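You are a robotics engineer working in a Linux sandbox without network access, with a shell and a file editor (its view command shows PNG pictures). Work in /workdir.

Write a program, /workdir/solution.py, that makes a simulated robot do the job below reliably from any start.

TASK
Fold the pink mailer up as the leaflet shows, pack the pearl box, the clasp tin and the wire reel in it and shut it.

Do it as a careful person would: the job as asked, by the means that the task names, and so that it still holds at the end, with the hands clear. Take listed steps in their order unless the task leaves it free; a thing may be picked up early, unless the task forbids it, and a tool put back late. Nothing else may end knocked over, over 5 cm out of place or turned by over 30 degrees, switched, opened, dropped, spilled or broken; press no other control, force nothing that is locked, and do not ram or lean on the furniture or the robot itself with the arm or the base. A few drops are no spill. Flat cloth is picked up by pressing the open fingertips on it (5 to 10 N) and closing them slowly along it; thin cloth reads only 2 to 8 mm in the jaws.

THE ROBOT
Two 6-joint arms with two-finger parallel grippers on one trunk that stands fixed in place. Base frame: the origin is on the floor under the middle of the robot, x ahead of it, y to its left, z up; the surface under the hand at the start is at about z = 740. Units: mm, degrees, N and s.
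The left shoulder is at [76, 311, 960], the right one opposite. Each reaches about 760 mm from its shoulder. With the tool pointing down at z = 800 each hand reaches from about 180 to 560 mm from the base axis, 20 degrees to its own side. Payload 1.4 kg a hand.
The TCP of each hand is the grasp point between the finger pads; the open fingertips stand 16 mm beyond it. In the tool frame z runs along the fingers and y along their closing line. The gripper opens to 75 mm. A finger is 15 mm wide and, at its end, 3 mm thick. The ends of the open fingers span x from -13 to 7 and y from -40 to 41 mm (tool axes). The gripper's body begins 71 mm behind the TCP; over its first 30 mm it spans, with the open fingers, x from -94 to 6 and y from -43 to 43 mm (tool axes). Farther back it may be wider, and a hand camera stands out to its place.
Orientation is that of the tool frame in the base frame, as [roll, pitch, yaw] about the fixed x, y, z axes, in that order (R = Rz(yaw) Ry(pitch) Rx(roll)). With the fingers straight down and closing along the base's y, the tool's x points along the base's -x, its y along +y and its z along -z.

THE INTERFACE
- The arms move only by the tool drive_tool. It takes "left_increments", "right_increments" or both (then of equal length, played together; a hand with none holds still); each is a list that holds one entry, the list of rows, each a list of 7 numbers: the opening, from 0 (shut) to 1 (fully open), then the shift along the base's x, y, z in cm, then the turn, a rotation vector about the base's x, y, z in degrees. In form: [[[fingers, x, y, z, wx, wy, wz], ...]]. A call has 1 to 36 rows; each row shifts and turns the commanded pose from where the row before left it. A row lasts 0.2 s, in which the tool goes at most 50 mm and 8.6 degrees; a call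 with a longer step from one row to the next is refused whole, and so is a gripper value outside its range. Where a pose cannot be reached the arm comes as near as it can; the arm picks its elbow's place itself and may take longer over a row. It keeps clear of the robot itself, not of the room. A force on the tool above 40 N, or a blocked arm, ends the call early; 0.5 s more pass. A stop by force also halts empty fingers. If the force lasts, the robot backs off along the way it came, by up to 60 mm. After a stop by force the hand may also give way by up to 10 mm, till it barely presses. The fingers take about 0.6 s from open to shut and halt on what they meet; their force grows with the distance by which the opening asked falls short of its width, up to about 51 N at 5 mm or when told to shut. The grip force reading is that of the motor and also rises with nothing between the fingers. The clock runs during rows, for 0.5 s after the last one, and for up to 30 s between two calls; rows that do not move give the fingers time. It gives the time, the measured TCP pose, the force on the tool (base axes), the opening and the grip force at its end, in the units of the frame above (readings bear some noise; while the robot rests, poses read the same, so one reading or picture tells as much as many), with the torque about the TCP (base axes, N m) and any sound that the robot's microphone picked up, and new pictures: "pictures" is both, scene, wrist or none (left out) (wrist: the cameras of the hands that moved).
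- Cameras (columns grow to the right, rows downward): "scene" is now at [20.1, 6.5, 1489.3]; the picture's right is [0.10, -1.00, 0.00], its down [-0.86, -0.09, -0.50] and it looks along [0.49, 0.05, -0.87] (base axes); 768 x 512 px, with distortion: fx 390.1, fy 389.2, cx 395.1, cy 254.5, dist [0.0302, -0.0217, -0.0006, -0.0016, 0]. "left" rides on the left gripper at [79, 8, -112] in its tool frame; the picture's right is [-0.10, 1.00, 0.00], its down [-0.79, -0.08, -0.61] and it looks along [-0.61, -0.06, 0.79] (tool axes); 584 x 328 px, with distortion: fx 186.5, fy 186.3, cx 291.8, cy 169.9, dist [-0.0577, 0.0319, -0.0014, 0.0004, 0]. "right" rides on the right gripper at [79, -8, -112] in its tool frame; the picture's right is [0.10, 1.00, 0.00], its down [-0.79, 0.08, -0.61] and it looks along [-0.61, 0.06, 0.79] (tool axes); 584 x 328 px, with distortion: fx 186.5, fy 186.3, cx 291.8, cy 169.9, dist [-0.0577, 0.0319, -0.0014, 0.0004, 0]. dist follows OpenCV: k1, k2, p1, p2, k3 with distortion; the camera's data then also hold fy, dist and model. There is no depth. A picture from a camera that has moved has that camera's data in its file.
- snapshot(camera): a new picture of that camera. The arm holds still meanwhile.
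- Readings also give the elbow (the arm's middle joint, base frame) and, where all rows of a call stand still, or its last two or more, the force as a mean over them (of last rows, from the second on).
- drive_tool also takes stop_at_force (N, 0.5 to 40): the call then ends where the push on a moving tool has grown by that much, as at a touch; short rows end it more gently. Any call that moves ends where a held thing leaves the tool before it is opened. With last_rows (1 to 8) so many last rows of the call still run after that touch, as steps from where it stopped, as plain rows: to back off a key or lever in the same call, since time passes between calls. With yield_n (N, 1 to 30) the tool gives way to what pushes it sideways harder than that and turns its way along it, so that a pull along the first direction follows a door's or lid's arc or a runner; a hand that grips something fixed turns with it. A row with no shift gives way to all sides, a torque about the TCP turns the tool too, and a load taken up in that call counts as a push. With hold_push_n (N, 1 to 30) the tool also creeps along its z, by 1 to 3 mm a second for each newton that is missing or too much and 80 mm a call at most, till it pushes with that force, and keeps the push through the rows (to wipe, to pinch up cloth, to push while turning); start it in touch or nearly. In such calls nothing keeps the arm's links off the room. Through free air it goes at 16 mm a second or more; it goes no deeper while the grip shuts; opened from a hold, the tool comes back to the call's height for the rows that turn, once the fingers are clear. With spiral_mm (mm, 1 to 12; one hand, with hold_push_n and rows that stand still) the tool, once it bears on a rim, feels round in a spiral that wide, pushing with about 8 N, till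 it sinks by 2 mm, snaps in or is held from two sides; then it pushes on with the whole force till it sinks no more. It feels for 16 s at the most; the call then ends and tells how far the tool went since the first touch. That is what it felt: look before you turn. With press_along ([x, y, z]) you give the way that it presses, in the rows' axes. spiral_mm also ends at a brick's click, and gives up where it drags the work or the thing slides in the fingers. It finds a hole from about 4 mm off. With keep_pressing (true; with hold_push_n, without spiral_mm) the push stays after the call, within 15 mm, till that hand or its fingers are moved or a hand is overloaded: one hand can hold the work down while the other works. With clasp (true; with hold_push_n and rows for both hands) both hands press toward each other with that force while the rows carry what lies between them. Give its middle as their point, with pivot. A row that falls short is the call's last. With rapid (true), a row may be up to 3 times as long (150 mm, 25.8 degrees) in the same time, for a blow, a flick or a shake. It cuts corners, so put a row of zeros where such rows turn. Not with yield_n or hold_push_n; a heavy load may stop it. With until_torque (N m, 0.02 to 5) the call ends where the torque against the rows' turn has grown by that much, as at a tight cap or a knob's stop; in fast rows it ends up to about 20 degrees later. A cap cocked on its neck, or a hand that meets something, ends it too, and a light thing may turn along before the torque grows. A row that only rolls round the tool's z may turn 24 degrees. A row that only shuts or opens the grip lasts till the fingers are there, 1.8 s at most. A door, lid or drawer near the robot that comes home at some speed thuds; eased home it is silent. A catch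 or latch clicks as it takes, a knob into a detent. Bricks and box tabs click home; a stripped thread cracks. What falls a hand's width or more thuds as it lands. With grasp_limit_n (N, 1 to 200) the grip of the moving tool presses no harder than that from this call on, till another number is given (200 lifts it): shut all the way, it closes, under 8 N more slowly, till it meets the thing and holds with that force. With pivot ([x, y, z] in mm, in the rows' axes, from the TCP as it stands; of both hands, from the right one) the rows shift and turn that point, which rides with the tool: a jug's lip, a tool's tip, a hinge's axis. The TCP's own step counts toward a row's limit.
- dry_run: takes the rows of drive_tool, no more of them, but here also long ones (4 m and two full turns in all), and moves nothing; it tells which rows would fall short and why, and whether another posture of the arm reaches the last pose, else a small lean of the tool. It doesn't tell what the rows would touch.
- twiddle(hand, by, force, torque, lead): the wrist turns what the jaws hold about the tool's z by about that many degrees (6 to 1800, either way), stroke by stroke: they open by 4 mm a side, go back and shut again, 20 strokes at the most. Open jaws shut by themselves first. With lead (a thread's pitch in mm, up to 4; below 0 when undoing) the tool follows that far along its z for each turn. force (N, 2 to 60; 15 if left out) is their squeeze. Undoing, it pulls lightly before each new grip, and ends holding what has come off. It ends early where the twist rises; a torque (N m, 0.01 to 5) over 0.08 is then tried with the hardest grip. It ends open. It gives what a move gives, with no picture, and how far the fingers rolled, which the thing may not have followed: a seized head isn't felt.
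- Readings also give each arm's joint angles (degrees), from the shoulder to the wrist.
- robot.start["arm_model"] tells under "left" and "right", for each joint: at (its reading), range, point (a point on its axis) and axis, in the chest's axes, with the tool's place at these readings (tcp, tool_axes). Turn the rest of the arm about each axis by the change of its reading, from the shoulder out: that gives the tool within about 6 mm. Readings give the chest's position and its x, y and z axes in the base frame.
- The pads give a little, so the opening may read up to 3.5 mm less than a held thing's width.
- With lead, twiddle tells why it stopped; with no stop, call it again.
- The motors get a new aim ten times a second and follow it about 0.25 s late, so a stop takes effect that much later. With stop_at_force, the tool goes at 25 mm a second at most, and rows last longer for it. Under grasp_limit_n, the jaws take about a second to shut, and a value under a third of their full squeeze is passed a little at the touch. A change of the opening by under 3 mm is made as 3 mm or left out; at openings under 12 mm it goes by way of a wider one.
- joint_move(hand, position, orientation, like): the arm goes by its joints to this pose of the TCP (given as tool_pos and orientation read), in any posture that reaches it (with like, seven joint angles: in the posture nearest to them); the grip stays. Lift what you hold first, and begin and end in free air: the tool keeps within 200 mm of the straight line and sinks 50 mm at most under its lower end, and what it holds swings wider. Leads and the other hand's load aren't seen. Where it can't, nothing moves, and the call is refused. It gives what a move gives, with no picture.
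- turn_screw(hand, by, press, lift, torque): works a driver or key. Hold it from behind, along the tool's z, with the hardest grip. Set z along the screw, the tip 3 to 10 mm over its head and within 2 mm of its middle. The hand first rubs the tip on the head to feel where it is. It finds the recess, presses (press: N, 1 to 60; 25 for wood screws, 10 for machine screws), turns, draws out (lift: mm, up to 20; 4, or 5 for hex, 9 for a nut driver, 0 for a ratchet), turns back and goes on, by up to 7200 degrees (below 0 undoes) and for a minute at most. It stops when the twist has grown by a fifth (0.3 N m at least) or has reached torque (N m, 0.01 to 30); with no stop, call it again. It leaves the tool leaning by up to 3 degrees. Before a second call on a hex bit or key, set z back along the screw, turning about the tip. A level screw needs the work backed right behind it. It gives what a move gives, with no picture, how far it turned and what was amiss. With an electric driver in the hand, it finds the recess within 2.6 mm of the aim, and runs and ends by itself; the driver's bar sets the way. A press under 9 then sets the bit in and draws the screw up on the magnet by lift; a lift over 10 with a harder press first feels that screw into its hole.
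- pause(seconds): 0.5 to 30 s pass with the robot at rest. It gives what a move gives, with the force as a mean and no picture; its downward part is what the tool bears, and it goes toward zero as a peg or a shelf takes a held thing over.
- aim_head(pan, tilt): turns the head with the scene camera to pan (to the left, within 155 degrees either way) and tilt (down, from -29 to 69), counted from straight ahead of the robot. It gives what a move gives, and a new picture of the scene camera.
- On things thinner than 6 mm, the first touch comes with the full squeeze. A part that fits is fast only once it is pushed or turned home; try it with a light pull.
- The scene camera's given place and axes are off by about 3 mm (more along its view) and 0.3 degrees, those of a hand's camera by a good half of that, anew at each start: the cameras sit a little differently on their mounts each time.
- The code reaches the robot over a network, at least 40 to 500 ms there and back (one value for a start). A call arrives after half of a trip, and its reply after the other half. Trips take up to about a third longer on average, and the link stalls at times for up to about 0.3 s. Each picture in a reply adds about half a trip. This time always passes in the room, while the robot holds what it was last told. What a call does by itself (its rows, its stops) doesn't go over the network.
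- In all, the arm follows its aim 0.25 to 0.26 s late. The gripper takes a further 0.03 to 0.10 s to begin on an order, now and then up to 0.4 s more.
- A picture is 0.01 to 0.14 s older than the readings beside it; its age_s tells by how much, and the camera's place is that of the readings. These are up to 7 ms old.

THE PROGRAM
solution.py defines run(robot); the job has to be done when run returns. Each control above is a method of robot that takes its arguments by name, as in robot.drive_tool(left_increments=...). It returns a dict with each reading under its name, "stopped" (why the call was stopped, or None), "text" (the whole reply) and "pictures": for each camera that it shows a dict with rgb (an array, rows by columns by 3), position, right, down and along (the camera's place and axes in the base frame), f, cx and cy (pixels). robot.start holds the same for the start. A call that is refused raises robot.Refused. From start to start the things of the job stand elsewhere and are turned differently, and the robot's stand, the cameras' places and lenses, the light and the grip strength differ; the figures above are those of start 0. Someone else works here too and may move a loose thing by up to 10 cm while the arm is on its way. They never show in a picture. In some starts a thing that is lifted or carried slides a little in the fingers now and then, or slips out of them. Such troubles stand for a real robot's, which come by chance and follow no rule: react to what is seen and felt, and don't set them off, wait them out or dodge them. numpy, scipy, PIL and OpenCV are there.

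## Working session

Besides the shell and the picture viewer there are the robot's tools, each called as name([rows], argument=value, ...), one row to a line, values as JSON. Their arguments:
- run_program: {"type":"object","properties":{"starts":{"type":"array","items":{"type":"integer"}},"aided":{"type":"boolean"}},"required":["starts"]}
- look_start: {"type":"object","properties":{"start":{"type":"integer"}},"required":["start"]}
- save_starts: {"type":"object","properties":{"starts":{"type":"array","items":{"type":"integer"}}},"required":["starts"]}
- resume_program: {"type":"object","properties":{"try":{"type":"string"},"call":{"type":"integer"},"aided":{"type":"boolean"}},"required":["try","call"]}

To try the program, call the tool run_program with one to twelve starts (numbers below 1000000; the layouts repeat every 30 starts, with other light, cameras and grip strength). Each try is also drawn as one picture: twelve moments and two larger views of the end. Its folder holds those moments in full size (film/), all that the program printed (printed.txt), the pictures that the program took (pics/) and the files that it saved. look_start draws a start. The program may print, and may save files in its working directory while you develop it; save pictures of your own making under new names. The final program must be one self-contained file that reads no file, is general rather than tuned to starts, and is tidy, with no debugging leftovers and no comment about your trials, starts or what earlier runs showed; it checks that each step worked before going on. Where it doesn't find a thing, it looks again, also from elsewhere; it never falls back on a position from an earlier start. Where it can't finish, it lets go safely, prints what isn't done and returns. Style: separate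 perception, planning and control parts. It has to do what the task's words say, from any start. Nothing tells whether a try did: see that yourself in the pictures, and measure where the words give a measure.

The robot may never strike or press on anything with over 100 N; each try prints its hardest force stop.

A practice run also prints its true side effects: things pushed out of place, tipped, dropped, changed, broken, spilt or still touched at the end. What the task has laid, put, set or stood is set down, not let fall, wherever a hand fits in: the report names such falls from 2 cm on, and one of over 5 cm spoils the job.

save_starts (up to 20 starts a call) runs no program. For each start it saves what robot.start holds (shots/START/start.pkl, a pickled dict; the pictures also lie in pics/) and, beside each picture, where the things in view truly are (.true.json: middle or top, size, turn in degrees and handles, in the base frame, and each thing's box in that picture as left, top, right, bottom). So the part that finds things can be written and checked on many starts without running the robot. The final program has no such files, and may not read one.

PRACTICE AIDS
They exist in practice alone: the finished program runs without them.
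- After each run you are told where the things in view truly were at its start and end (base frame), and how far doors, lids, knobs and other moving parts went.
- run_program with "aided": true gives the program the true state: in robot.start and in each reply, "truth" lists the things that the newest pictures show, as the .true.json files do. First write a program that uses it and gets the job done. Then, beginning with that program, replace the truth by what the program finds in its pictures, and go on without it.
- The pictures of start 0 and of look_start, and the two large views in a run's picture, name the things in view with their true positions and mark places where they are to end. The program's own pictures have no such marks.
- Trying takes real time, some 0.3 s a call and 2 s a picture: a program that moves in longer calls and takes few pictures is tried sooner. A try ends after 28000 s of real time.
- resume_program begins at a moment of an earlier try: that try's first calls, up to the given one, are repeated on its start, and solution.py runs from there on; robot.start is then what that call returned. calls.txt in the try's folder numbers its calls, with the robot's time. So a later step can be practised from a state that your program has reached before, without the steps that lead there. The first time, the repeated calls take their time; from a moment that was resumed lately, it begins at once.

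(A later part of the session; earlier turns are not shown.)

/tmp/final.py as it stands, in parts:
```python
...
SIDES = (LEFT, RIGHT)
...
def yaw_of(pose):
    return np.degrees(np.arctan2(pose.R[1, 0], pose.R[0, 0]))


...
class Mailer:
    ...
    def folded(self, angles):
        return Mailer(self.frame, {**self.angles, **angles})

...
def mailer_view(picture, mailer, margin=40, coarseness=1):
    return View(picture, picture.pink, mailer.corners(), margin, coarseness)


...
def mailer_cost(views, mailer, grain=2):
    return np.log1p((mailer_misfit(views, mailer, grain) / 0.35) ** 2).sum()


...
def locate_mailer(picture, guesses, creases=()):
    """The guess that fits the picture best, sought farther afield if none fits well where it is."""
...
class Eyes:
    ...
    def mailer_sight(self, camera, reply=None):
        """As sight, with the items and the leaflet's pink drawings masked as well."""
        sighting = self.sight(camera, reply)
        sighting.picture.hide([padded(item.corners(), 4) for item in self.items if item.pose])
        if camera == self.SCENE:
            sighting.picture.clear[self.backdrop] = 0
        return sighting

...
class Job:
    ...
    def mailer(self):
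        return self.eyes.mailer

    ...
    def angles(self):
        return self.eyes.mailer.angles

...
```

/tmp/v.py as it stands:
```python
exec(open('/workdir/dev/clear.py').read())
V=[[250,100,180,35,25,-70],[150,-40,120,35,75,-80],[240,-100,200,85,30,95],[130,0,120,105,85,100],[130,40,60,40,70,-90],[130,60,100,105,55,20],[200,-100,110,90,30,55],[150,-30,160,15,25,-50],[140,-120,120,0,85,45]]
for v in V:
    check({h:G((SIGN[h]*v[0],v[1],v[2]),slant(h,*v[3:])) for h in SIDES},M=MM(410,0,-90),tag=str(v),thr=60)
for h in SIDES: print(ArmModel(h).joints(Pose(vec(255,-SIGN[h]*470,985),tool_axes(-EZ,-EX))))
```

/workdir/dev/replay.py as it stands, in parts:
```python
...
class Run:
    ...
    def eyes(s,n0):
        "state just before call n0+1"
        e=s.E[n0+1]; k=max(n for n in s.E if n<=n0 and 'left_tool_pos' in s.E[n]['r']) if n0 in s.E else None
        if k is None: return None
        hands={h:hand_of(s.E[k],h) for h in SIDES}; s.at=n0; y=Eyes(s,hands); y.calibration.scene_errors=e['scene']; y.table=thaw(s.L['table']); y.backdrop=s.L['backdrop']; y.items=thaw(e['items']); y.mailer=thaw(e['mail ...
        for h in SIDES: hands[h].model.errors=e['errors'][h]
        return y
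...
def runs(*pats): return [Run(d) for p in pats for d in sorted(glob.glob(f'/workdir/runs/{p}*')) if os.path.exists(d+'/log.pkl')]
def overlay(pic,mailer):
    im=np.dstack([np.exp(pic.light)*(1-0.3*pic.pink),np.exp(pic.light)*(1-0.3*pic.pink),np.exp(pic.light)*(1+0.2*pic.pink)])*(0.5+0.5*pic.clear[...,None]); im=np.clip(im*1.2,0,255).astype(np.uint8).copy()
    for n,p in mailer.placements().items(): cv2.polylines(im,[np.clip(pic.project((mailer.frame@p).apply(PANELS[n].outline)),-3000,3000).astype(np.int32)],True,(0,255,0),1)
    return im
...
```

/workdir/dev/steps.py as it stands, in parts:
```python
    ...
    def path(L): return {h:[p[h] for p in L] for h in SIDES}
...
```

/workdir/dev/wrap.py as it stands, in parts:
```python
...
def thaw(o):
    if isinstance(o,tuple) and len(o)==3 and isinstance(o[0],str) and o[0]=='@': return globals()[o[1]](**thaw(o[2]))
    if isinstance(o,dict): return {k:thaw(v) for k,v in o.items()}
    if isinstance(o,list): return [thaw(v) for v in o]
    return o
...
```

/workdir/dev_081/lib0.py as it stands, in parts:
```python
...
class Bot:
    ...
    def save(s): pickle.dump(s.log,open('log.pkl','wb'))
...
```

```bash
cd /workdir && cat src/d_perception.py src/d2_calibration.py
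```

```text
# ======================================================================================
# Perception
# ======================================================================================

class Picture:
    """An undistorted picture as maps of colour, with its camera and the pixels that are clear."""

    def __init__(self, shot):
        self.lens = np.array([[shot["f"], 0, shot["cx"]], [0, shot["fy"], shot["cy"]], [0, 0, 1]])
        axes = Rotation.from_matrix(np.column_stack([shot["right"], shot["down"], shot["along"]]))
        self.camera = Pose(vec(*shot["position"]), axes.as_matrix())
        rgb = np.asarray(shot["rgb"], np.float32)
        size = [-(-n // 16) * 16 for n in rgb.shape[1::-1]]
        maps = cv2.initUndistortRectifyMap(self.lens, vec(*shot["dist"]), None, self.lens, size, cv2.CV_32FC1)
        inside = cv2.remap(np.ones(rgb.shape[:2], np.uint8), *maps, cv2.INTER_NEAREST)
        self.clear = cv2.erode(inside, np.ones((5, 5), np.uint8))
        rgb = cv2.GaussianBlur(cv2.remap(rgb, *maps, cv2.INTER_LINEAR), (0, 0), 0.6)
        red, green, blue = np.log(rgb + 8).transpose(2, 0, 1)
        self.light, self.warmth = (red + green + blue) / 3, red - blue
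        magenta = red + blue - 2 * green
        card = cv2.erode((abs(magenta - 0.4) < 0.17).astype(np.uint8), np.ones((5, 5), np.uint8)) > 0
        level = np.median(magenta[card]) if card.sum() > 300 else 0.38
        self.pink = np.clip((magenta - level + 0.26) / 0.2, 0, 1) * (self.warmth > -0.3)

    def project(self, points, camera=None):
        """Pixels of points; those behind the camera land far outside the picture."""
        local = (camera or self.camera).inverse().apply(points)
        return local[..., :2] / np.maximum(local[..., 2:], 4) * self.lens.diagonal()[:2] + self.lens[:2, 2]

    def at_height(self, pixel, z):
        ray = self.camera.R @ np.linalg.solve(self.lens, vec(*pixel, 1))
        return self.camera.p + ray * (z - self.camera.p[2]) / ray[2]

    def sample(self, values, points):
        return map_coordinates(values, np.moveaxis(self.project(points), -1, 0)[::-1], order=1)

    def hide(self, bodies):
        """Marks the pixels that convex bodies may cover."""
        for points in bodies:
            if self.camera.inverse().apply(points)[:, 2].max() > 15:
                cv2.fillConvexPoly(self.clear, cv2.convexHull(self.project(points).astype(np.int32)), 0)


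class View:
    """A window of a picture in which a drawing of a model is compared with a map of what is seen."""

    def __init__(self, picture, seen, around, margin, coarseness=1):
        pixels, limit = picture.project(around), np.array(seen.shape[::-1])
        self.low = np.clip((pixels.min(0) - margin) // 16 * 16, 0, limit - 16).astype(int)
        high = np.clip((pixels.max(0) + margin) // 16 * 16 + 16, self.low + 16, limit).astype(int)
        window = np.s_[self.low[1]:high[1], self.low[0]:high[0]]
        self.picture, self.coarseness, self.levels = picture, coarseness, {}
        self.seen, self.clear = seen[window].astype(np.float32), picture.clear[window].astype(np.float32)

    def misfit(self, layers, grain):
        """Drawing less picture, at `grain` pixels a cell. A layer is polygons and their value."""
        grain *= self.coarseness
        size = (self.seen.shape[1] // grain, self.seen.shape[0] // grain)
        if grain not in self.levels:
            self.levels[grain] = [cv2.resize(a, size, interpolation=cv2.INTER_AREA)
                                  for a in (self.seen * self.clear, self.clear)]
        seen, clear = self.levels[grain]
        canvas = np.zeros((size[1] * 4, size[0] * 4), np.uint8)
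        for polygons, value in layers:
            corners = ((polygons - self.low + 0.5) * 4 / grain - 0.5) * 16
            cv2.fillPoly(canvas, corners.round().astype(np.int32), 255 * value, cv2.LINE_8, 4)
        drawn = cv2.resize(canvas, size, interpolation=cv2.INTER_AREA) * np.float32(1 / 255)
        return cv2.GaussianBlur(drawn * clear - seen, (0, 0), 1.0).ravel()


def fit(misfit, spread, step, grains):
    """Robust Gauss-Newton from coarse to fine: the best offsets and what the pictures tell of them.

    `step` is the change of each offset that moves the drawing by about a pixel.
    """
    offsets, prior = np.zeros(len(spread)), np.diag(1 / vec(*spread) ** 2)
    for grain in grains:
        steps = 0.7 * grain * vec(*step)
        for _ in range(7):
            error = misfit(offsets, grain)
            slopes = np.array([misfit(offsets + d, grain) - misfit(offsets - d, grain)
                               for d in np.diag(steps)]) / (2 * steps[:, None])
            weighted = slopes * (3 / (1 + (error / 0.35) ** 2))
            information = weighted @ slopes.T
            change = np.linalg.solve(information + prior, -weighted @ error - prior @ offsets)
            offsets = offsets + np.clip(1.2 * change, -3 * steps, 3 * steps)
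            if (abs(change) < 0.15 * steps).all():
                break
    return offsets, information


class MailerDrawing:
    """Draws the mailer as a camera sees it: pink faces, and cut edges that are not pink."""

    ORIGIN = vec(-240, -130)

    def __init__(self):
        self.chart = np.full((430, 480), -1, np.int32)
        for index, panel in enumerate(PANELS.values()):
            cv2.fillPoly(self.chart, [(panel.outline[:, :2] - self.ORIGIN).round().astype(np.int32)], index)
        self.outlines, owners, cuts = [], [], []
        for index, (name, panel) in enumerate(PANELS.items()):
            corners = panel.outline
            points = np.vstack([np.linspace(a, b, int(np.linalg.norm(b - a) / 14) + 1, endpoint=False)
                                for a, b in zip(corners, np.roll(corners, -1, 0))])
            self.outlines.append(np.array([points + EZ * CARD / 2, points - EZ * CARD / 2]))
            joined = [p for n, p in PANELS.items() if p.parent and name in (n, p.parent)]
            for a, b in zip(points, np.roll(points, -1, 0)):
                if not any(abs((vec(a, b) - p.crease) @ p.outward).max() < 0.1 for p in joined):
                    owners.append(index)
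                    cuts.append([a + EZ * CARD / 2, b + EZ * CARD / 2, b - EZ * CARD / 2, a - EZ * CARD / 2])
        self.owners, self.cuts = np.array(owners), np.array(cuts)

    def layers(self, mailer, picture, camera=None):
        poses = [mailer.frame @ pose for pose in mailer.placements().values()]
        camera = camera or picture.camera
        faces = [(face[None], 1) for pose, outline in zip(poses, self.outlines)
                 for face in picture.project(pose.apply(outline), camera)]
        origins, axes = np.array([pose.p for pose in poses]), np.array([pose.R for pose in poses])
        cuts = self.cuts @ axes[self.owners].transpose(0, 2, 1) + origins[self.owners, None]
        outward = np.cross(cuts[:, 1] - cuts[:, 0], cuts[:, 0] - cuts[:, 3])
        outward /= np.linalg.norm(outward, axis=1, keepdims=True)
        middles = cuts.mean(1) + outward
        facing = ((camera.p - middles) * outward).sum(1) > 0
        cuts, middles = cuts[facing], middles[facing]
        starts, eye = (middles - origins[:, None]) @ axes, (camera.p - origins[:, None]) @ axes
        share = starts[..., 2] / (starts[..., 2] - eye[..., 2] + 1e-9)
        hits = starts[..., :2] + share[..., None] * (eye - starts)[..., :2] - self.ORIGIN
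        hits = np.clip(hits, 0, (479, 429)).round().astype(int)
        struck = self.chart[hits[..., 1], hits[..., 0]] == np.arange(len(poses))[:, None]
        hidden = (struck & (share > 0) & (share < 1)).any(0)
        return faces + [(picture.project(cuts[~hidden], camera), 0)]


DRAWING = MailerDrawing()


def mailer_view(picture, mailer, margin=40, coarseness=1):
    return View(picture, picture.pink, mailer.corners(), margin, coarseness)


def mailer_misfit(views, mailer, grain):
    return np.concatenate([view.misfit(DRAWING.layers(mailer, view.picture), grain) for view in views])


def mailer_cost(views, mailer, grain=2):
    return np.log1p((mailer_misfit(views, mailer, grain) / 0.35) ** 2).sum()


def fit_mailer(views, mailer, creases=(), grains=(4, 2, 1)):
    """The mailer moved on the table, and folded at the given creases, to match the pictures."""
    def changed(x):
        moved = Mailer(mailer.frame.turned(EZ * x[2], mailer.frame.p).shifted(vec(x[0], x[1], 0)), mailer.angles)
        return moved.folded({name: mailer.angles[name] + by for name, by in zip(creases, x[3:])})

    levers = [max(PANELS[name].length, {"back wall": 150, "lid": 130}.get(name, 50)) for name in creases]
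    offsets, _ = fit(lambda x, grain: mailer_misfit(views, changed(x), grain),
                     [40, 40, 15] + [10] * len(creases), [2, 2, 0.8] + [150 / r for r in levers], grains)
    return changed(offsets)


def search_mailer(picture, mailer, yaws):
    """Looks for the mailer, folded as given, all over the picture and at all these headings."""
    card = cv2.morphologyEx((picture.pink > 0.5) * picture.clear, cv2.MORPH_OPEN, np.ones((3, 3), np.uint8))
    count, _, stats, middles = cv2.connectedComponentsWithStats(card)
    if count < 2 or stats[1:, cv2.CC_STAT_AREA].max() < 1500:
        return None
    corners = mailer.placed(Pose(np.zeros(3))).corners()
    middle = (corners.min(0) + corners.max(0)) / 2
    spot = picture.at_height(middles[1 + stats[1:, cv2.CC_STAT_AREA].argmax()], TABLE_Z + middle[2])
    views = [View(picture, picture.pink, spot[None], 180)]
    guesses = [mailer.placed(on_table(*(spot - turn(EZ * yaw) @ middle)[:2], yaw)) for yaw in yaws]
    guesses = [fit_mailer(views, guess, grains=(8, 4)) for guess in guesses]
    return fit_mailer(views, min(guesses, key=lambda guess: mailer_cost(views, guess)), grains=(2, 1))


def mismatch(view, mailer):
    """Share of the mailer's area in the picture that the model fails to explain."""
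    wrong = abs(view.misfit(DRAWING.layers(mailer, view.picture), 2)) > 0.6
    return 4 * wrong.sum() / max((view.seen * view.clear).sum(), 500)


def locate_mailer(picture, guesses, creases=()):
    """The guess that fits the picture best, sought farther afield if none fits well where it is."""
    views = [View(picture, picture.pink, np.vstack([guess.corners() for guess in guesses]), 100)]
    best = min((fit_mailer(views, guess, creases, (4, 2)) for guess in guesses), key=lambda m: mailer_cost(views, m))
    if mismatch(views[0], best) > 0.25:
        elsewhere = search_mailer(picture, best, yaw_of(guesses[0].frame) + np.arange(-60, 61, 30))
        if elsewhere and mailer_cost(views, elsewhere) < 0.8 * mailer_cost(views, best):
            return elsewhere
    return best


def measure_creases(views, mailer, likely):
    """The mailer with creases at the angles that the pictures show, given likely angles for each."""
    def cost(name, angle):
        doubt = min(30, ((abs(angle - vec(*likely[name])).min()) / 12) ** 2)
        return mailer_cost(views, mailer.folded({name: angle})) + doubt

    for name in list(likely) * (2 if len(likely) > 1 else 1):
        angles = np.r_[mailer.angles[name], (-44 if "ear" in name else -16):125:7]
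        mailer = mailer.folded({name: min(angles, key=lambda angle: cost(name, angle))})
    return fit_mailer(views, mailer, list(likely), (2, 1))


def has_moved(picture, mailer):
    views = [mailer_view(picture, mailer)]
    seen = fit_mailer(views, mailer, grains=(8, 4, 2))
    return (apart(seen.frame, mailer.frame) > 8
            and mailer_cost(views, seen) < 0.8 * mailer_cost(views, mailer) - 30)


@dataclass
class Table:
    """The free depth of the table: from its front edge to the foot of the leaflet."""
    edge: float
    leaflet: float

    def holds(self, point, margin=0.0):
        return self.edge + margin < point[0] < self.leaflet - margin and abs(point[1]) < 600 - margin


def table_grid(xs, ys):
    return np.stack(np.meshgrid(xs, ys, [TABLE_Z], indexing="ij"), -1)[:, :, 0]


def wood_colour(picture):
    """Warmth and lightness of the table top."""
    grid = table_grid(np.arange(360, 680, 8.0), np.arange(-560, 560, 8.0))
    warmth, light, pink, clear = (picture.sample(values, grid) for values in
                                  (picture.warmth, picture.light, picture.pink, picture.clear))
    bare = (clear > 0) & (pink < 0.2) & (warmth > 0.25)
    return (np.median(warmth[bare]), np.median(light[bare])) if bare.sum() > 30 else (0.65, 4.3)


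def find_table(picture):
    wood, _ = wood_colour(picture)
    xs, ys = np.arange(180, 960, 2.0), np.arange(-540, 541, 4.0)
    warmth, pink, clear = (picture.sample(values, table_grid(xs, ys))
                           for values in (picture.warmth, picture.pink, picture.clear))
    known = (clear > 0) & (pink < 0.2)
    bare = ((warmth > wood - 0.14) & known).sum(1)
    edge = xs[np.argmin(np.cumsum((bare - 0.6 * known.sum(1))[xs < 450]))]
    paper = ((warmth < wood - 0.3) & known).sum(1) * 4
    behind = (paper > 250) & (xs > edge + 380)
    return Table(edge, xs[behind.argmax()] if behind.any() else xs[-1])


def find_items(picture, items, table):
    """Poses of those items that the picture shows whole, told apart by colour and size."""
    wood, wood_light = wood_colour(picture)
    foreign = np.clip((wood - 0.2 - picture.warmth) / 0.28, 0, 1) * (1 - picture.pink)
    foreign = cv2.GaussianBlur(foreign, (0, 0), 0.7)
    solid = cv2.morphologyEx((foreign > 0.5) * picture.clear, cv2.MORPH_OPEN, np.ones((5, 5), np.uint8))
    count, labels, stats, middles = cv2.connectedComponentsWithStats(solid)
    best = {}
    for label in range(1, count):
        spot = picture.at_height(middles[label], TABLE_Z + ITEM_HEIGHT / 2)
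        if not table.holds(spot, 5) or picture.camera.inverse().apply(spot)[2] < 0:
            continue
        blob = labels == label
        blue = np.percentile(picture.warmth[blob], 30) < wood - 1.1
        dark = np.percentile(picture.light[blob], 30) < wood_light - 0.1
        name = "clasp tin" if blue else "wire reel" if dark else "pearl box"
        for item in (i for i in items if i.name == name):
            pose, error = fit_item(picture, foreign, item, spot, stats[label, cv2.CC_STAT_AREA])
            if error < best.get(name, (None, 0.3))[1]:
                best[name] = pose, error
    return {name: pose for name, (pose, _) in best.items()}


def fit_item(picture, foreign, item, spot, area):
    """Lays the item's outline over a blob: its pose, and the share of its area that does not match."""
    def outline(x):
        pose = on_table(spot[0] + x[0], spot[1] + x[1], x[2])
        return cv2.convexHull(picture.project(item.corners(pose)).astype(np.float32))[:, 0]

    def misfit(x, grain):
        return view.misfit([(outline(x)[None], 1)], grain)

    expected = cv2.contourArea(outline(np.zeros(3)))
    if not 0.55 < area / expected < 1.7:
        return None, np.inf
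    view = View(picture, foreign, item.corners(on_table(*spot[:2], 0)), 0.3 * np.sqrt(expected))
    yaw = 0 if item.round else min(range(0, 180, 15), key=lambda a: (misfit(vec(0, 0, a), 1) ** 2).sum())
    scale = np.linalg.norm(spot - picture.camera.p) / picture.lens[0, 0]
    offsets, _ = fit(lambda x, grain: misfit(x + EZ * yaw, grain), (15, 15, 15), (scale, scale, 2 * scale), (2, 1))
    best = offsets + EZ * yaw
    near = np.zeros(view.seen.shape, np.uint8)
    cv2.fillConvexPoly(near, (1.25 * outline(best) - 0.25 * outline(best).mean(0) - view.low).astype(np.int32), 1)
    wrong = (abs(misfit(best, 1)) > 0.5) | (view.clear.ravel() == 0)
    return on_table(spot[0] + best[0], spot[1] + best[1], best[2]), (wrong * near.ravel()).sum() / expected


@dataclass
class Sighting:
    """A camera's pose against the flat blank, as one picture shows it."""
    side: str        # None for the scene camera
    q: np.ndarray
    mount: Pose
    picture: Picture
    placing: int     # which of the blank's places it shows
    pose: Pose = None
    weight: np.ndarray = None


def nudged(pose, offsets):
    return pose @ Pose(offsets[:3], turn(offsets[3:]))


class Calibration:
    """Finds the errors of both arms and of the scene camera from pictures of the flat blank."""

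    SCENE_SPREAD = vec(3, 3, 5, 0.3, 0.3, 0.3)
    SCATTER = vec(0.9, 0.9, 0.9, 0.3, 0.3, 0.3)    # of a hand camera about its arm's model

    def __init__(self, models):
        self.models, self.scene_errors = models, np.zeros(6)
        self.placings, self.sightings = [], []

    def camera(self, sighting, errors=None):
        if sighting.side is None:
            return nudged(sighting.mount, self.scene_errors if errors is None else errors[None])
        return self.models[sighting.side].camera(sighting.q, sighting.mount, errors and errors[sighting.side])

    def measure(self, sighting, spread, grains):
        """Moves the camera till the blank, drawn where it is believed to lie, matches the picture."""
        blank, picture = Mailer(self.placings[sighting.placing]), sighting.picture
        camera = picture.camera = self.camera(sighting)
        view = mailer_view(picture, blank, 16 + 8 * grains[0])
        reach = np.linalg.norm(blank.corners() - camera.p, axis=1).mean() / picture.lens[0, 0]
        step = vec(0.7 * reach, 0.7 * reach, 1.5 * reach, *vec(45, 45, 110) / picture.lens[0, 0])
        offsets, information = fit(
            lambda x, grain: view.misfit(DRAWING.layers(blank, picture, nudged(camera, x)), grain),
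            spread, step, grains)
        picture.camera = nudged(camera, offsets)
        sighting.pose = blank.frame.inverse() @ picture.camera
        doubt = np.linalg.inv(information * (0.5 if sighting.side else 0.2) + np.eye(6) * 1e-4)
        doubt += np.diag(self.SCATTER ** 2) * bool(sighting.side)
        sighting.weight = np.linalg.inv(np.linalg.cholesky(doubt)) * (mismatch(view, blank) < 0.2)

    def adjust(self):
        """Solves for the errors and the blank's places that explain all sightings together."""
        def unpack(x):
            errors = {LEFT: x[:16], RIGHT: x[16:32], None: x[32:38]}
            return errors, [on_table(*place) for place in x[38:].reshape(-1, 3)]

        def residuals(x):
            errors, placings = unpack(x)
            misses = []
            for s in self.sightings:
                miss = (placings[s.placing] @ s.pose).inverse() @ self.camera(s, errors)
                misses.append(s.weight @ np.r_[miss.p, turn_vector(miss.R)])
            misses = np.array(misses)
            misses /= (1 + (misses ** 2).sum(1, keepdims=True) / 15) ** 0.35
            return np.r_[misses.ravel(), x[:38] / spread]

        spread = np.r_[ArmModel.ERROR_SPREAD, ArmModel.ERROR_SPREAD, self.SCENE_SPREAD]
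        start = np.r_[self.models[LEFT].errors, self.models[RIGHT].errors, self.scene_errors,
                      np.ravel([(*frame.p[:2], yaw_of(frame)) for frame in self.placings])]
        result = least_squares(residuals, start, x_scale="jac", ftol=1e-4, max_nfev=12)
        errors, self.placings = unpack(result.x)
        self.scene_errors = errors[None]
        for side in SIDES:
            self.models[side].errors = errors[side]

    def learn(self, sightings):
        """Takes in new sightings, first roughly and then finely."""
        known = bool(self.sightings)
        self.sightings += sightings
        for rough in (not known, False):
            for s in sightings:
                spread = [12] * 3 + [4] * 3 if rough else [4] * 3 + [1.2] * 3
                self.measure(s, spread if s.side else 2 * self.SCENE_SPREAD,
                             (16, 8, 4, 2) if rough and s.side else (4, 2, 1))
            self.adjust()
```

```bash
cd /workdir && ls runs/130_start4/pics | grep png | tail -32; sed -n 338,377p src/g_job.py
```

```text
596_scene.png
603_scene.png
605_right.png
608_scene.png
610_scene.png
612_right.png
619_scene.png
625_scene.png
626_scene.png
627_left.png
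628_right.png
630_scene.png
641_scene.png
661_scene.png
662_left.png
663_right.png
665_scene.png
678_scene.png
679_right.png
689_scene.png
690_left.png
691_right.png
693_scene.png
707_scene.png
708_left.png
709_right.png
720_scene.png
721_left.png
722_right.png
730_scene.png
731_left.png
732_right.png
        self.slide(place, 30)
        self.hands.rest(clear_of_table)
        self.hold_down(LIFT_HOLD)
        rest, sprung = max(0, self.angles["back wall"]), 0.55 * top
        start = lifting(rest, max(self.angles["right lid wing"] + 8, 33 - rest), 26)
        self.hands.approach(RIGHT, [start.shifted(45, 0, 60), start.shifted(40, 0, 3)], 1.5)
        self.hands.move(RIGHT, [start], speed=50, keep_trim=True)
        self.motion.set_gap({RIGHT: 0}, limit=200)
        self.hands.push([lifting(angle, rest=rest) for angle in np.linspace(rest, top, 10)[1:]], speed=70)
        self.motion.settle(RIGHT, tolerance=2)
        self.motion.wait(5)
        free = lifting(sprung, 3, 24)
        self.hands.push([lifting(angle, rest=sprung) for angle in (90, 75)]
                        + [free.opened(0), free, free.backed(50)], speed=70)
        self.finish(RIGHT)

    def tip_back_wall(self, top):
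        """Bends the back wall far forward, from where it springs back upright."""
        self.slide(TIPPING_PLACE, 16)
        self.hands.rest(gate)
        self.hold_down(BACK_HOLD)
        rest = self.angles["back wall"]
        self.hands.approach(RIGHT, way_behind_back_wall(rest))
        self.hands.move(RIGHT, [behind_back_wall(angle, rest) for angle in np.linspace(rest, 106, 5)], speed=60)
        self.motion.settle(RIGHT, tolerance=2)
        self.hands.move(RIGHT, [behind_back_wall(angle, rest) for angle in np.linspace(115, 151, 5)], speed=60)
        self.hands.push_harder(RIGHT, back_wall_under, top)
        self.motion.wait(6)
        self.hands.move(RIGHT, [behind_back_wall(angle, 88) for angle in (135, 120, 105, 90)]
                        + way_behind_back_wall(86)[::-1], speed=80)
        self.finish(RIGHT)

    def fold_front_wall(self):
        self.work(self.lift_front_wall, {"front wall": 42, **self.unchanged("back wall", "lid")},
                  lambda: self.angles["front wall"] > 30, "the front wall does not rise", tries=4)
        expected = {"front wall": 86, "left front ear": -14, "right front ear": -14}
        self.work(self.tip_front_wall, {**expected, **self.unchanged("back wall", "lid")},
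                  lambda: self.angles["front wall"] > 72, "the front wall does not stay up",
                  lambda: self.angles["front wall"] > 84)
```

View /workdir/runs/130_start4/film.png

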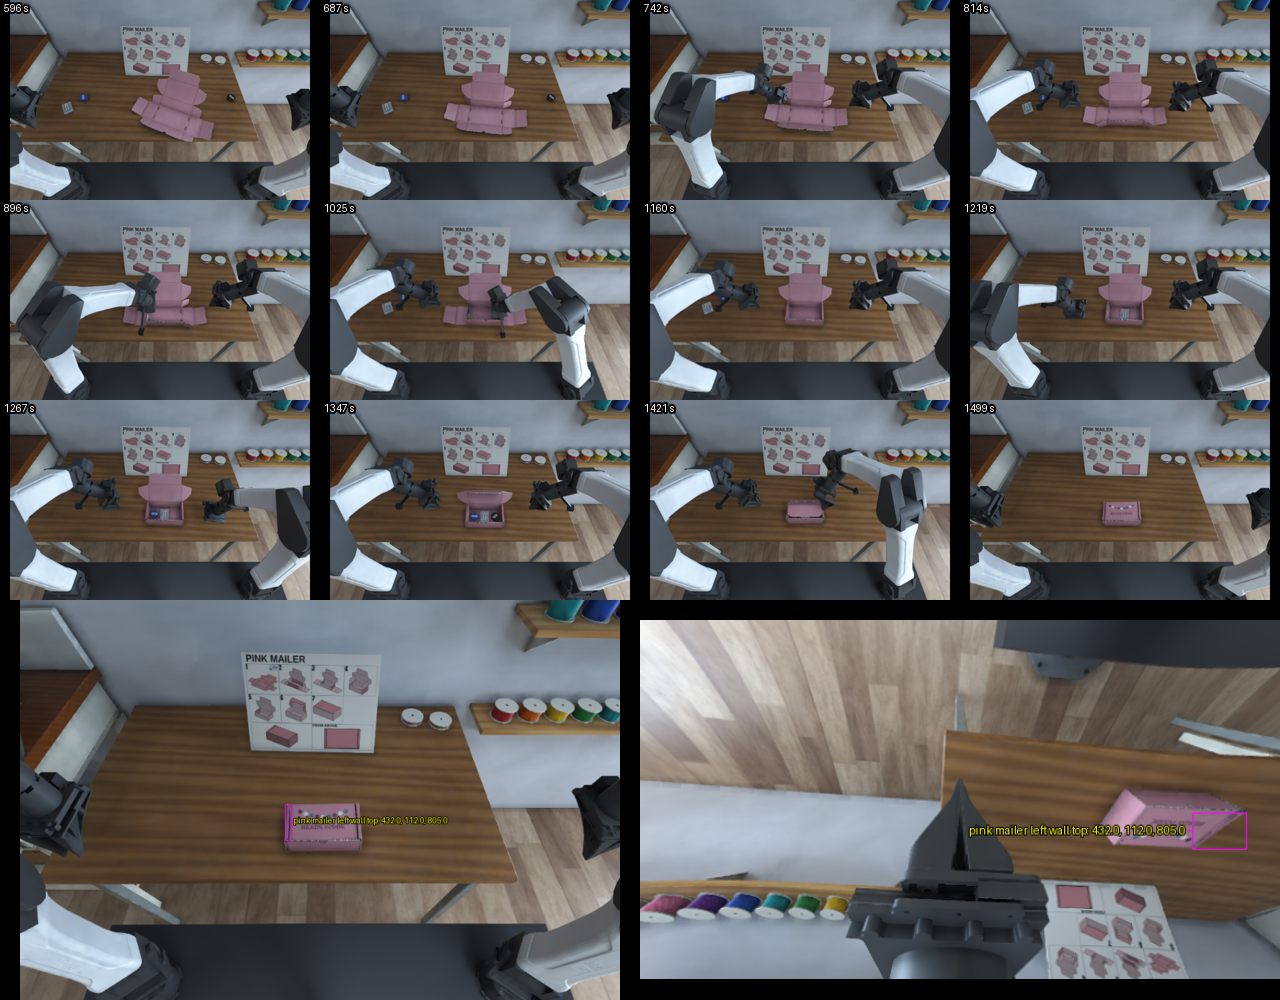

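```bash
cd /workdir && cat dev/mont.py; ls dev; python3 - <<'E'
from PIL import Image
d='runs/130_start4/pics/'
ims=[Image.open(d+n) for n in ('707_scene.png','708_left.png','709_right.png')]
W=Image.new('RGB',(1400,700))
W.paste(ims[0].crop((300,200,500,360)).resize((800,640),Image.LANCZOS),(0,0))
W.paste(ims[1],(810,0)); W.paste(ims[2],(810,340))
W.save('/tmp/a.png')
E
```

```text
import sys,glob,cv2,numpy as np
# usage: mont.py run pattern-list cols scale [gamma]
run=glob.glob(f'/workdir/runs/{sys.argv[1]}_*')[0]
fs=[]
for pat in sys.argv[2].split(','): fs+=sorted(glob.glob(f'{run}/pics/{pat}.png'))
cols=int(sys.argv[3]); sc=float(sys.argv[4]); ims=[]
for f in fs:
    im=cv2.imread(f)
    if 'scene' in f: im=cv2.resize(im[150:355,210:575],(584,328),interpolation=cv2.INTER_CUBIC)
    im=cv2.resize(im,None,fx=sc,fy=sc,interpolation=cv2.INTER_CUBIC if sc>1 else cv2.INTER_AREA)
    im=(255*(im/255.)**0.75).astype(np.uint8)
    cv2.putText(im,f.split('/')[-1][:-4],(3,14),0,0.5,(0,255,0),1); ims.append(im)
while len(ims)%cols: ims.append(ims[0]*0)
cv2.imwrite('/workdir/pics/t.png',np.vstack([np.hstack(ims[i:i+cols]) for i in range(0,len(ims),cols)]))
build.sh
c1.py
c2.py
c3.py
c4.py
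c5.py
c6.py
c7.py
cal.pkl
calib.txt
cam.py
clear.py
e1.py
e10.py
e11.py
e12.py
e13.py
e14.py
e15.py
e16.py
e17.py
e18.py
e19.py
e2.py
e20.py
e21.py
e22.py
e23.py
e24.py
e25.py
e26.py
e27.py
e28.py
e29.py
e3.py
e30.py
e31.py
e32.py
e33.py
e34.py
e35.py
e36.py
e37.py
e38.py
e39.py
e4.py
e5.py
e6.py
e7.py
e8.py
e9.py
ed.py
fake.py
fakeall.py
flat.py
h.py
items.py
j.py
kin.py
lags.py
last.sh
lay.py
lib0.py
lib1.py
mk.sh
model.py
mont.py
off.py
p0.py
pinches.py
pr.sh
replay.py
snaps.py
steps.py
t.py
t1.py
t2.py
t3.py
t4.py
t5.py
tables.json
tips.py
v.py
wrap.py
x0.py
x1.py
x2.py
x3.py
x4.py
x5.py
x6.py
x7.py
```

View /tmp/a.png

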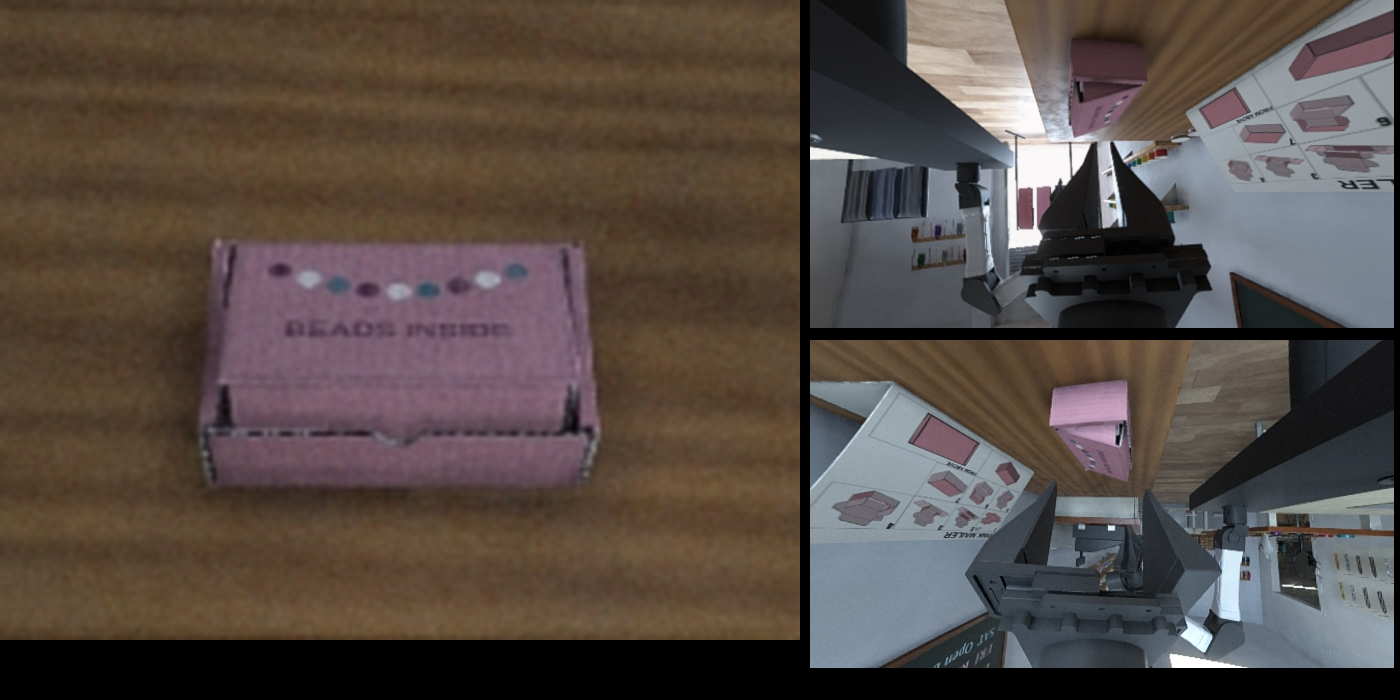

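```bash
cd /workdir && cat dev/replay.py; cat dev/build.sh; cat dev/wrap.py; cat dev/snaps.py | head -40
```

```text
import sys; sys.path.insert(0,'/workdir/dev')
from v import *
import os,time
class Run:
    def __init__(s,d):
        s.d=d; s.L=pickle.load(open(d+'/log.pkl','rb')); s.E={e['n']:e for e in s.L['log']}
        nums=sorted({int(f.split('_')[0]) for f in os.listdir(d+'/pics')}); ns=[e['n'] for e in s.L['log'] if e['r']['pictures']]
        s.pic=dict(zip(ns[::-1],nums[::-1]))
    def shot(s,n,cam):
        p=dict(s.E[n]['r']['pictures'][cam]); p['rgb']=cv2.imread(f'{s.d}/pics/{s.pic[n]:03d}_{cam}.png')[...,::-1]; return {'pictures':{cam:p}}
    def eyes(s,n0):
        "state just before call n0+1"
        e=s.E[n0+1]; k=max(n for n in s.E if n<=n0 and 'left_tool_pos' in s.E[n]['r']) if n0 in s.E else None
        if k is None: return None
        hands={h:hand_of(s.E[k],h) for h in SIDES}; s.at=n0; y=Eyes(s,hands); y.calibration.scene_errors=e['scene']; y.table=thaw(s.L['table']); y.backdrop=s.L['backdrop']; y.items=thaw(e['items']); y.mailer=thaw(e['mailer'])
        for h in SIDES: hands[h].model.errors=e['errors'][h]
        return y
    def snapshot(s,camera):
        n=min(n for n in s.E if n>s.at and camera in s.E[n]['r']['pictures']); return s.shot(n,camera)
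def runs(*pats): return [Run(d) for p in pats for d in sorted(glob.glob(f'/workdir/runs/{p}*')) if os.path.exists(d+'/log.pkl')]
def overlay(pic,mailer):
    im=np.dstack([np.exp(pic.light)*(1-0.3*pic.pink),np.exp(pic.light)*(1-0.3*pic.pink),np.exp(pic.light)*(1+0.2*pic.pink)])*(0.5+0.5*pic.clear[...,None]); im=np.clip(im*1.2,0,255).astype(np.uint8).copy()
    for n,p in mailer.placements().items(): cv2.polylines(im,[np.clip(pic.project((mailer.frame@p).apply(PANELS[n].outline)),-3000,3000).astype(np.int32)],True,(0,255,0),1)
    return im
if __name__=='__main__':
    tot=0
    for R in runs(*sys.argv[2:]):
        for lk in R.L['looks']:
            if not lk['expected'] or (sys.argv[1]!='all' and lk['where'] not in sys.argv[1].split(',')): continue
            y=R.eyes(lk['n0'])
            if y is None: continue
            y.mailer=thaw(lk['before']); t=time.time(); y.look(lk['expected'],lk['cameras']); e=R.E[lk['n']]; tot+=1
            bad=[f"{abbr(k)} {y.mailer.angles[k]:.0f}/{e['ang'].get(k,0):.0f}"+'?'*(k not in e['fresh']) for k in lk['expected'] if abs(y.mailer.angles[k]-e['ang'].get(k,0))>6]
            if bad: print(R.d[-11:],lk['n0'],lk['where'],*bad,f'{time.time()-t:.1f}s')
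    print(tot,'looks')
# usage: build.sh [final | dev [RUN_START STEP]]
cd /workdir
cat src/a_geom.py src/b_arm.py src/c_mailer.py src/d_perception.py src/d2_calibration.py src/d3_eyes.py src/e_planning.py src/f_control.py src/g_job.py > /tmp/final.py
if [ "$1" = final ]; then cp /tmp/final.py solution.py; else
python3 - "$@" <<'P'
import sys,pickle,glob,os
a=sys.argv[1:]; st=None
if len(a)>2:
    L=pickle.load(open(glob.glob(f'/workdir/runs/{a[1]}/log.pkl')[0],'rb')); n,st=L['states'][int(a[2])]; print('resume try',a[1],'call',n)
at=None
if 'AT' in os.environ:
    import base64,zlib
    e=[e for e in L['log'] if e['n']==int(os.environ['AT'])][0]; at=base64.b64encode(zlib.compress(pickle.dumps({k:e[k] for k in('n','aim','goal','mailer','frame','items','ang')}))).decode(); print('  but at call',e['n'])
open('/workdir/solution.py','w').write(open('/tmp/final.py').read()+f"\nAT={at!r}\nSTATE={st!r}\nUNTIL={os.environ.get('UNTIL','99')}\nTRACE={os.environ.get('TRACE','()')}\n"+open('/workdir/dev/wrap.py').read()+(open(os.environ['EXP']).read() if 'EXP' in os.environ else ''))
P
fi
python3 -m py_compile solution.py; wc -l /tmp/final.py
import pickle, base64, time, zlib, traceback, sys
np.set_printoptions(precision=0, suppress=True, linewidth=200)
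def abbr(n): return ''.join(w[0] for w in n.split()).upper() if ' ' in n else n
def things(r):
    t=r.get('truth',[]); return t['things'] if isinstance(t,dict) else t
def freeze(o):
    if isinstance(o,(Pose,Goal,Mailer,Item,Table,Hold)): return ('@',type(o).__name__,freeze(vars(o)))
    if isinstance(o,dict): return {k:freeze(v) for k,v in o.items()}
    if isinstance(o,list): return [freeze(v) for v in o]
    return o
def thaw(o):
    if isinstance(o,tuple) and len(o)==3 and isinstance(o[0],str) and o[0]=='@': return globals()[o[1]](**thaw(o[2]))
    if isinstance(o,dict): return {k:thaw(v) for k,v in o.items()}
    if isinstance(o,list): return [thaw(v) for v in o]
    return o
class Spy:
    def __init__(s,robot): s.robot=robot; s.start=robot.start; s.Refused=robot.Refused; s.n=0; s.log=[]; s.ang={}; s.items={}; s.fresh=set(); s.M=None; s.raw=None; s.job=None; s.t=0; s.take(robot.start)
    def take(s,r):
        seen={}; s.t=r.get('time_s',s.t)
        for x in things(r):
            if x['name']=='pink mailer': s.M=on_table(*x['centre'][:2],x['yaw']); s.raw=x
            elif 'now' in x: n=x['name'][12:]; n='tuck' if 'tuck' in n else n; s.ang[n]=x['now']; seen[n]=x
            elif 'pink' not in x['name']: s.items[x['name']]=x
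        if not seen or s.M is None: return
        s.fresh=set(seen); ax=lambda n: s.M.R.T@vec(*seen[n]['axis'])
        def tilt(n,e):
            u=ax(n)*(-1 if 'right' in n else 1)*e; return np.degrees(np.arctan2(u[2],u[1]*e))
        def put(n,v):
            if n not in s.fresh and len(v): s.ang[n]=float(np.mean(v)); s.fresh.add(n)
        for end,e in END_SIGN.items(): put(end+' wall',[tilt(n,e) for n in seen if n.endswith(end+' ear')])
        if 'back wall' in s.fresh: put('lid',[wrap(tilt(n,1)-s.ang['back wall']) for n in seen if 'wing' in n])
    def where(s):
        f=sys._getframe(); o=[]
        while f:
            if isinstance(f.f_locals.get('self'),Job) and f.f_code.co_name not in('work','look','<lambda>'): o.append(f.f_code.co_name)
            f=f.f_back
        return o[0] if o else ''
    def __getattr__(s,k):
        def f(**kw):
            r=getattr(s.robot,k)(**kw); s.n+=1; s.take(r); j=s.job
            q={a:b for a,b in r.items() if a!='pictures'}; q['pictures']={c:{a:b for a,b in p.items() if a!='rgb'} for c,p in r.get('pictures',{}).items()}
            s.log.append(dict(n=s.n,where=s.where(),call=k,r=q,ang=dict(s.ang),fresh=set(s.fresh),raw=s.raw,frame=freeze(j.hands.frame),mailer=freeze(j.eyes.mailer),items=freeze(j.eyes.items),
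                goal={h:freeze(j.motion[h].goal) for h in SIDES},aim={h:j.motion[h].aim for h in SIDES},errors={h:j.motion[h].model.errors for h in SIDES},scene=j.eyes.calibration.scene_errors))
            odd=[x for x in r['text'].split('\n') if not x.startswith(('left_','right_','chest','head','time_s','left joints','right joints','stops so far'))]
            if odd and k not in('snapshot','aim_head'): print(' !',s.n,s.where(),' | '.join(odd)[:110])
            return r
        return f
def state_of(job,spy,step):
    e=job.eyes; d=dict(step=step,n=spy.n,ang=spy.ang,table=e.table,mailer=e.mailer,items=e.items,backdrop=e.backdrop,scene=e.calibration.scene_errors,packers=job.packers)
    for h in SIDES: a=job.motion[h]; d[h]=[a.model.errors,a.aim,a.trim,a.goal]
    return base64.b64encode(zlib.compress(pickle.dumps(freeze(d)))).decode()
def restore(job,spy,state):
    d=thaw(pickle.loads(zlib.decompress(base64.b64decode(state)))); e=job.eyes; spy.n=d['n']; spy.ang={**d['ang'],**spy.ang}
    e.table,e.mailer,e.items,e.backdrop,e.calibration.scene_errors,job.packers=[d[k] for k in('table','mailer','items','backdrop','scene','packers')]; job.hands.frame=e.mailer.frame
    for h in SIDES: a=job.motion[h]; a.model.errors,a.aim,a.trim,a.goal=d[h]
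    if AT:
        x=thaw(pickle.loads(zlib.decompress(base64.b64decode(AT)))); spy.n=x['n']; spy.ang={**x['ang'],**spy.ang}; e.mailer,e.items,job.hands.frame=x['mailer'],x['items'],x['frame']
        for h in SIDES: a=job.motion[h]; a.aim,a.goal=x['aim'][h],x['goal'][h]; a.trim=a.aim-a.aim_for(a.goal)
        job.steps=lambda: [('go',lambda: go(job))]*(d['step']+1)
    return d['step']
def run(robot):
    spy=Spy(robot); job=Job(spy); spy.job=job; first=restore(job,spy,STATE) if STATE else 0; states={}; V=open('verbose.txt','w'); looks=[]
    look=job.eyes.look; t0=time.process_time(); now=[first]
    def loud(expected=None,cameras=()):
        n0=spy.n; before=freeze(job.mailer); look(expected,cameras); m=job.mailer; f=m.frame
        looks.append(dict(n0=n0,n=spy.n,expected=expected,cameras=cameras,before=before,after=freeze(m),where=spy.where()))
        o=f'{spy.n} {spy.where()} {f.p[:2]} {yaw_of(f):.0f}'
        if spy.M: o+=f' d{f.p[:2]-spy.M.p[:2]} {wrap(yaw_of(f)-yaw_of(spy.M)):.0f} t{spy.raw["tilt"]}'
        print(o,*[f'{abbr(k)} {m.angles[k]:.0f}/{spy.ang.get(k,0):.0f}'+'?'*(k not in spy.fresh) for k in expected or ()],file=V)
    job.eyes.look=loud
    init=Setback.__init__
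    def noisy(self,*a): init(self,*a); print(' setback',spy.n,spy.where(),str(a[0])[:60]); print(' setback',spy.n,spy.where(),a,file=V)
    Setback.__init__=noisy
    play=job.motion._play
    def traced(*a,**k):
        play(*a,**k)
        if now[0] in TRACE: r=job.motion.reply; [spy.snapshot(camera=c) for c in ['scene']+[c for c in SIDES if c in TRACE]]; job.motion.reply=r
    job.motion._play=traced
    move=job.motion.move
    def split(paths,rest=0,**k):
        n=max(len(p) for p in paths.values())
        if now[0] not in TRACE or n<2: return move(paths,rest=rest,**k)
        for i in range(n): move({h:[p[min(i,len(p)-1)]] for h,p in paths.items()},rest=rest*(i==n-1),**k)
    job.motion.move=split
    work=job.work
    def counted(action,expected,done,trouble,*a,**k):
        def d():
            ok=done()
            if not ok or a and not a[0](): print(' redo',spy.n,trouble[4:],*[f'{abbr(k)} {job.angles[k]:.0f}/{spy.ang.get(k,0):.0f}' for k in expected])
            return ok
        if TRACE: k['tries']=1
        work(action,expected,d,trouble,*a,**k)
    job.work=counted
    try:
        for i,(name,step) in enumerate(job.steps()):
            if i<first: continue
            now[0]=i; states[i]=(spy.n,state_of(job,spy,i)); print('--',i,name,spy.n,spy.t,file=V)
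            if i>UNTIL: break
            step()
        print('DONE',end=' ')
    except (Failure,Setback,robot.Refused) as e: print('FAILED step',now[0],spy.n,repr(e)[:150])
    except Exception: print(traceback.format_exc()[-900:])
    finally:
        pickle.dump(dict(log=spy.log,states=states,looks=looks,table=freeze(job.eyes.table),backdrop=job.eyes.backdrop),open('log.pkl','wb')); V.close()
        print(f'calls {spy.n} t {spy.t:.0f} cpu {time.process_time()-t0:.0f}')
import sys,glob,pickle
exec(open('/workdir/dev/v.py').read().split("if __name__")[0])
for d in sorted(glob.glob('/workdir/runs/*/log.pkl')):
    name=d.split('/')[-2]
    if not int(sys.argv[1])<=int(name[:3])<=int(sys.argv[2]): continue
    try: L=pickle.load(open(d,'rb'))['log']
    except Exception as ex: continue
    out=[];last=None
    for e in L:
        if e.get('where')!='snap_tabs':
            if out: print(name,' '.join(out)); out=[]
            continue
        r=e['r']
        if 'left_tool_pos' in r:
            F=thaw(e['frame']); hs={h:hand_of(e,h) for h in SIDES}
            h=max(SIDES,key=lambda h:abs((F.inverse()@hs[h].tip).p[0])); H=hs[h]; t=(F.inverse()@H.tip).p
            if not out: out.append(f"{e['n']} {h[0]} BW{e['ang'].get('back wall',0):.0f} FW{e['ang'].get('front wall',0):.0f}")
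            out.append(f"[{abs(t[0]):.0f},{t[1]:.0f},{t[2]:.0f} g{H.gap:.1f} gf{r[h+'_gripper_force']:.0f} F{(F.R.T@H.force)[2]:.0f}]"+'*'*(r.get('heard') or '').count('click'))
        elif 'scene' in r['pictures'] and out:
            out.append(f"T{e['ang'][h+' wall top']:.0f}/{e['ang'][h+' inner wall']:.0f}")
```

```bash
cd /workdir && cat > /tmp/r1.py <<'E'
import sys; sys.path.insert(0,'/workdir/dev')
from replay import *
R=runs('130_')[0]
for lk in R.L['looks']:
    if lk['n']==653:
        y=R.eyes(lk['n0']); y.mailer=thaw(lk['before']); print(lk['expected'])
        scene=y.mailer_sight('scene').picture
        guesses=[y.mailer.folded(lk['expected']),y.mailer]
        m=locate_mailer(scene,guesses,list(lk['expected'])); print(m.frame.p,yaw_of(m.frame),{k:round(m.angles[k]) for k in lk['expected']})
        e=R.E[lk['n']]; print(e['raw']['centre'],e['raw']['yaw'])
        pics=[scene]+[y.mailer_sight(s).picture for s in SIDES]
        views=[mailer_view(scene,m)]+[mailer_view(p,m,100,2) for p in pics[1:]]
        for lid in (56,63,70,77,84,91,98,105):
            print(lid,[round(mailer_cost([v],m.folded({'lid':lid,'tuck':100}))) for v in views],[round(mailer_cost([v],m.folded({'lid':lid,'tuck':80}))) for v in views])
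        ims=[overlay(p,m.folded({'lid':68,'tuck':102})) for p in pics]
        pk=[cv2.cvtColor((p.pink*255).astype(np.uint8),cv2.COLOR_GRAY2BGR) for p in pics]
        a=np.vstack([np.hstack([cv2.resize(ims[0][200:360,300:500],(592,336)),cv2.resize(pk[0][200:360,300:500],(592,336))]),np.hstack([ims[1],pk[1]]),np.hstack([ims[2],pk[2]])])
        cv2.imwrite('/tmp/a.png',a)
E
python3 /tmp/r1.py
```

```text
{'lid': 63, 'tuck': 105}
[438.  -7. 740.] -89.59217200533126 {'lid': 59, 'tuck': 74}
[432.0, -8.0, 741.0] -90.0
56 [86, 333, 265] [87, 379, 313]
63 [92, 310, 237] [79, 367, 300]
70 [83, 291, 225] [69, 349, 287]
77 [83, 294, 236] [129, 350, 292]
84 [79, 309, 254] [162, 339, 286]
91 [79, 310, 256] [161, 322, 267]
98 [79, 310, 256] [118, 310, 256]
105 [79, 312, 255] [79, 312, 256]
```

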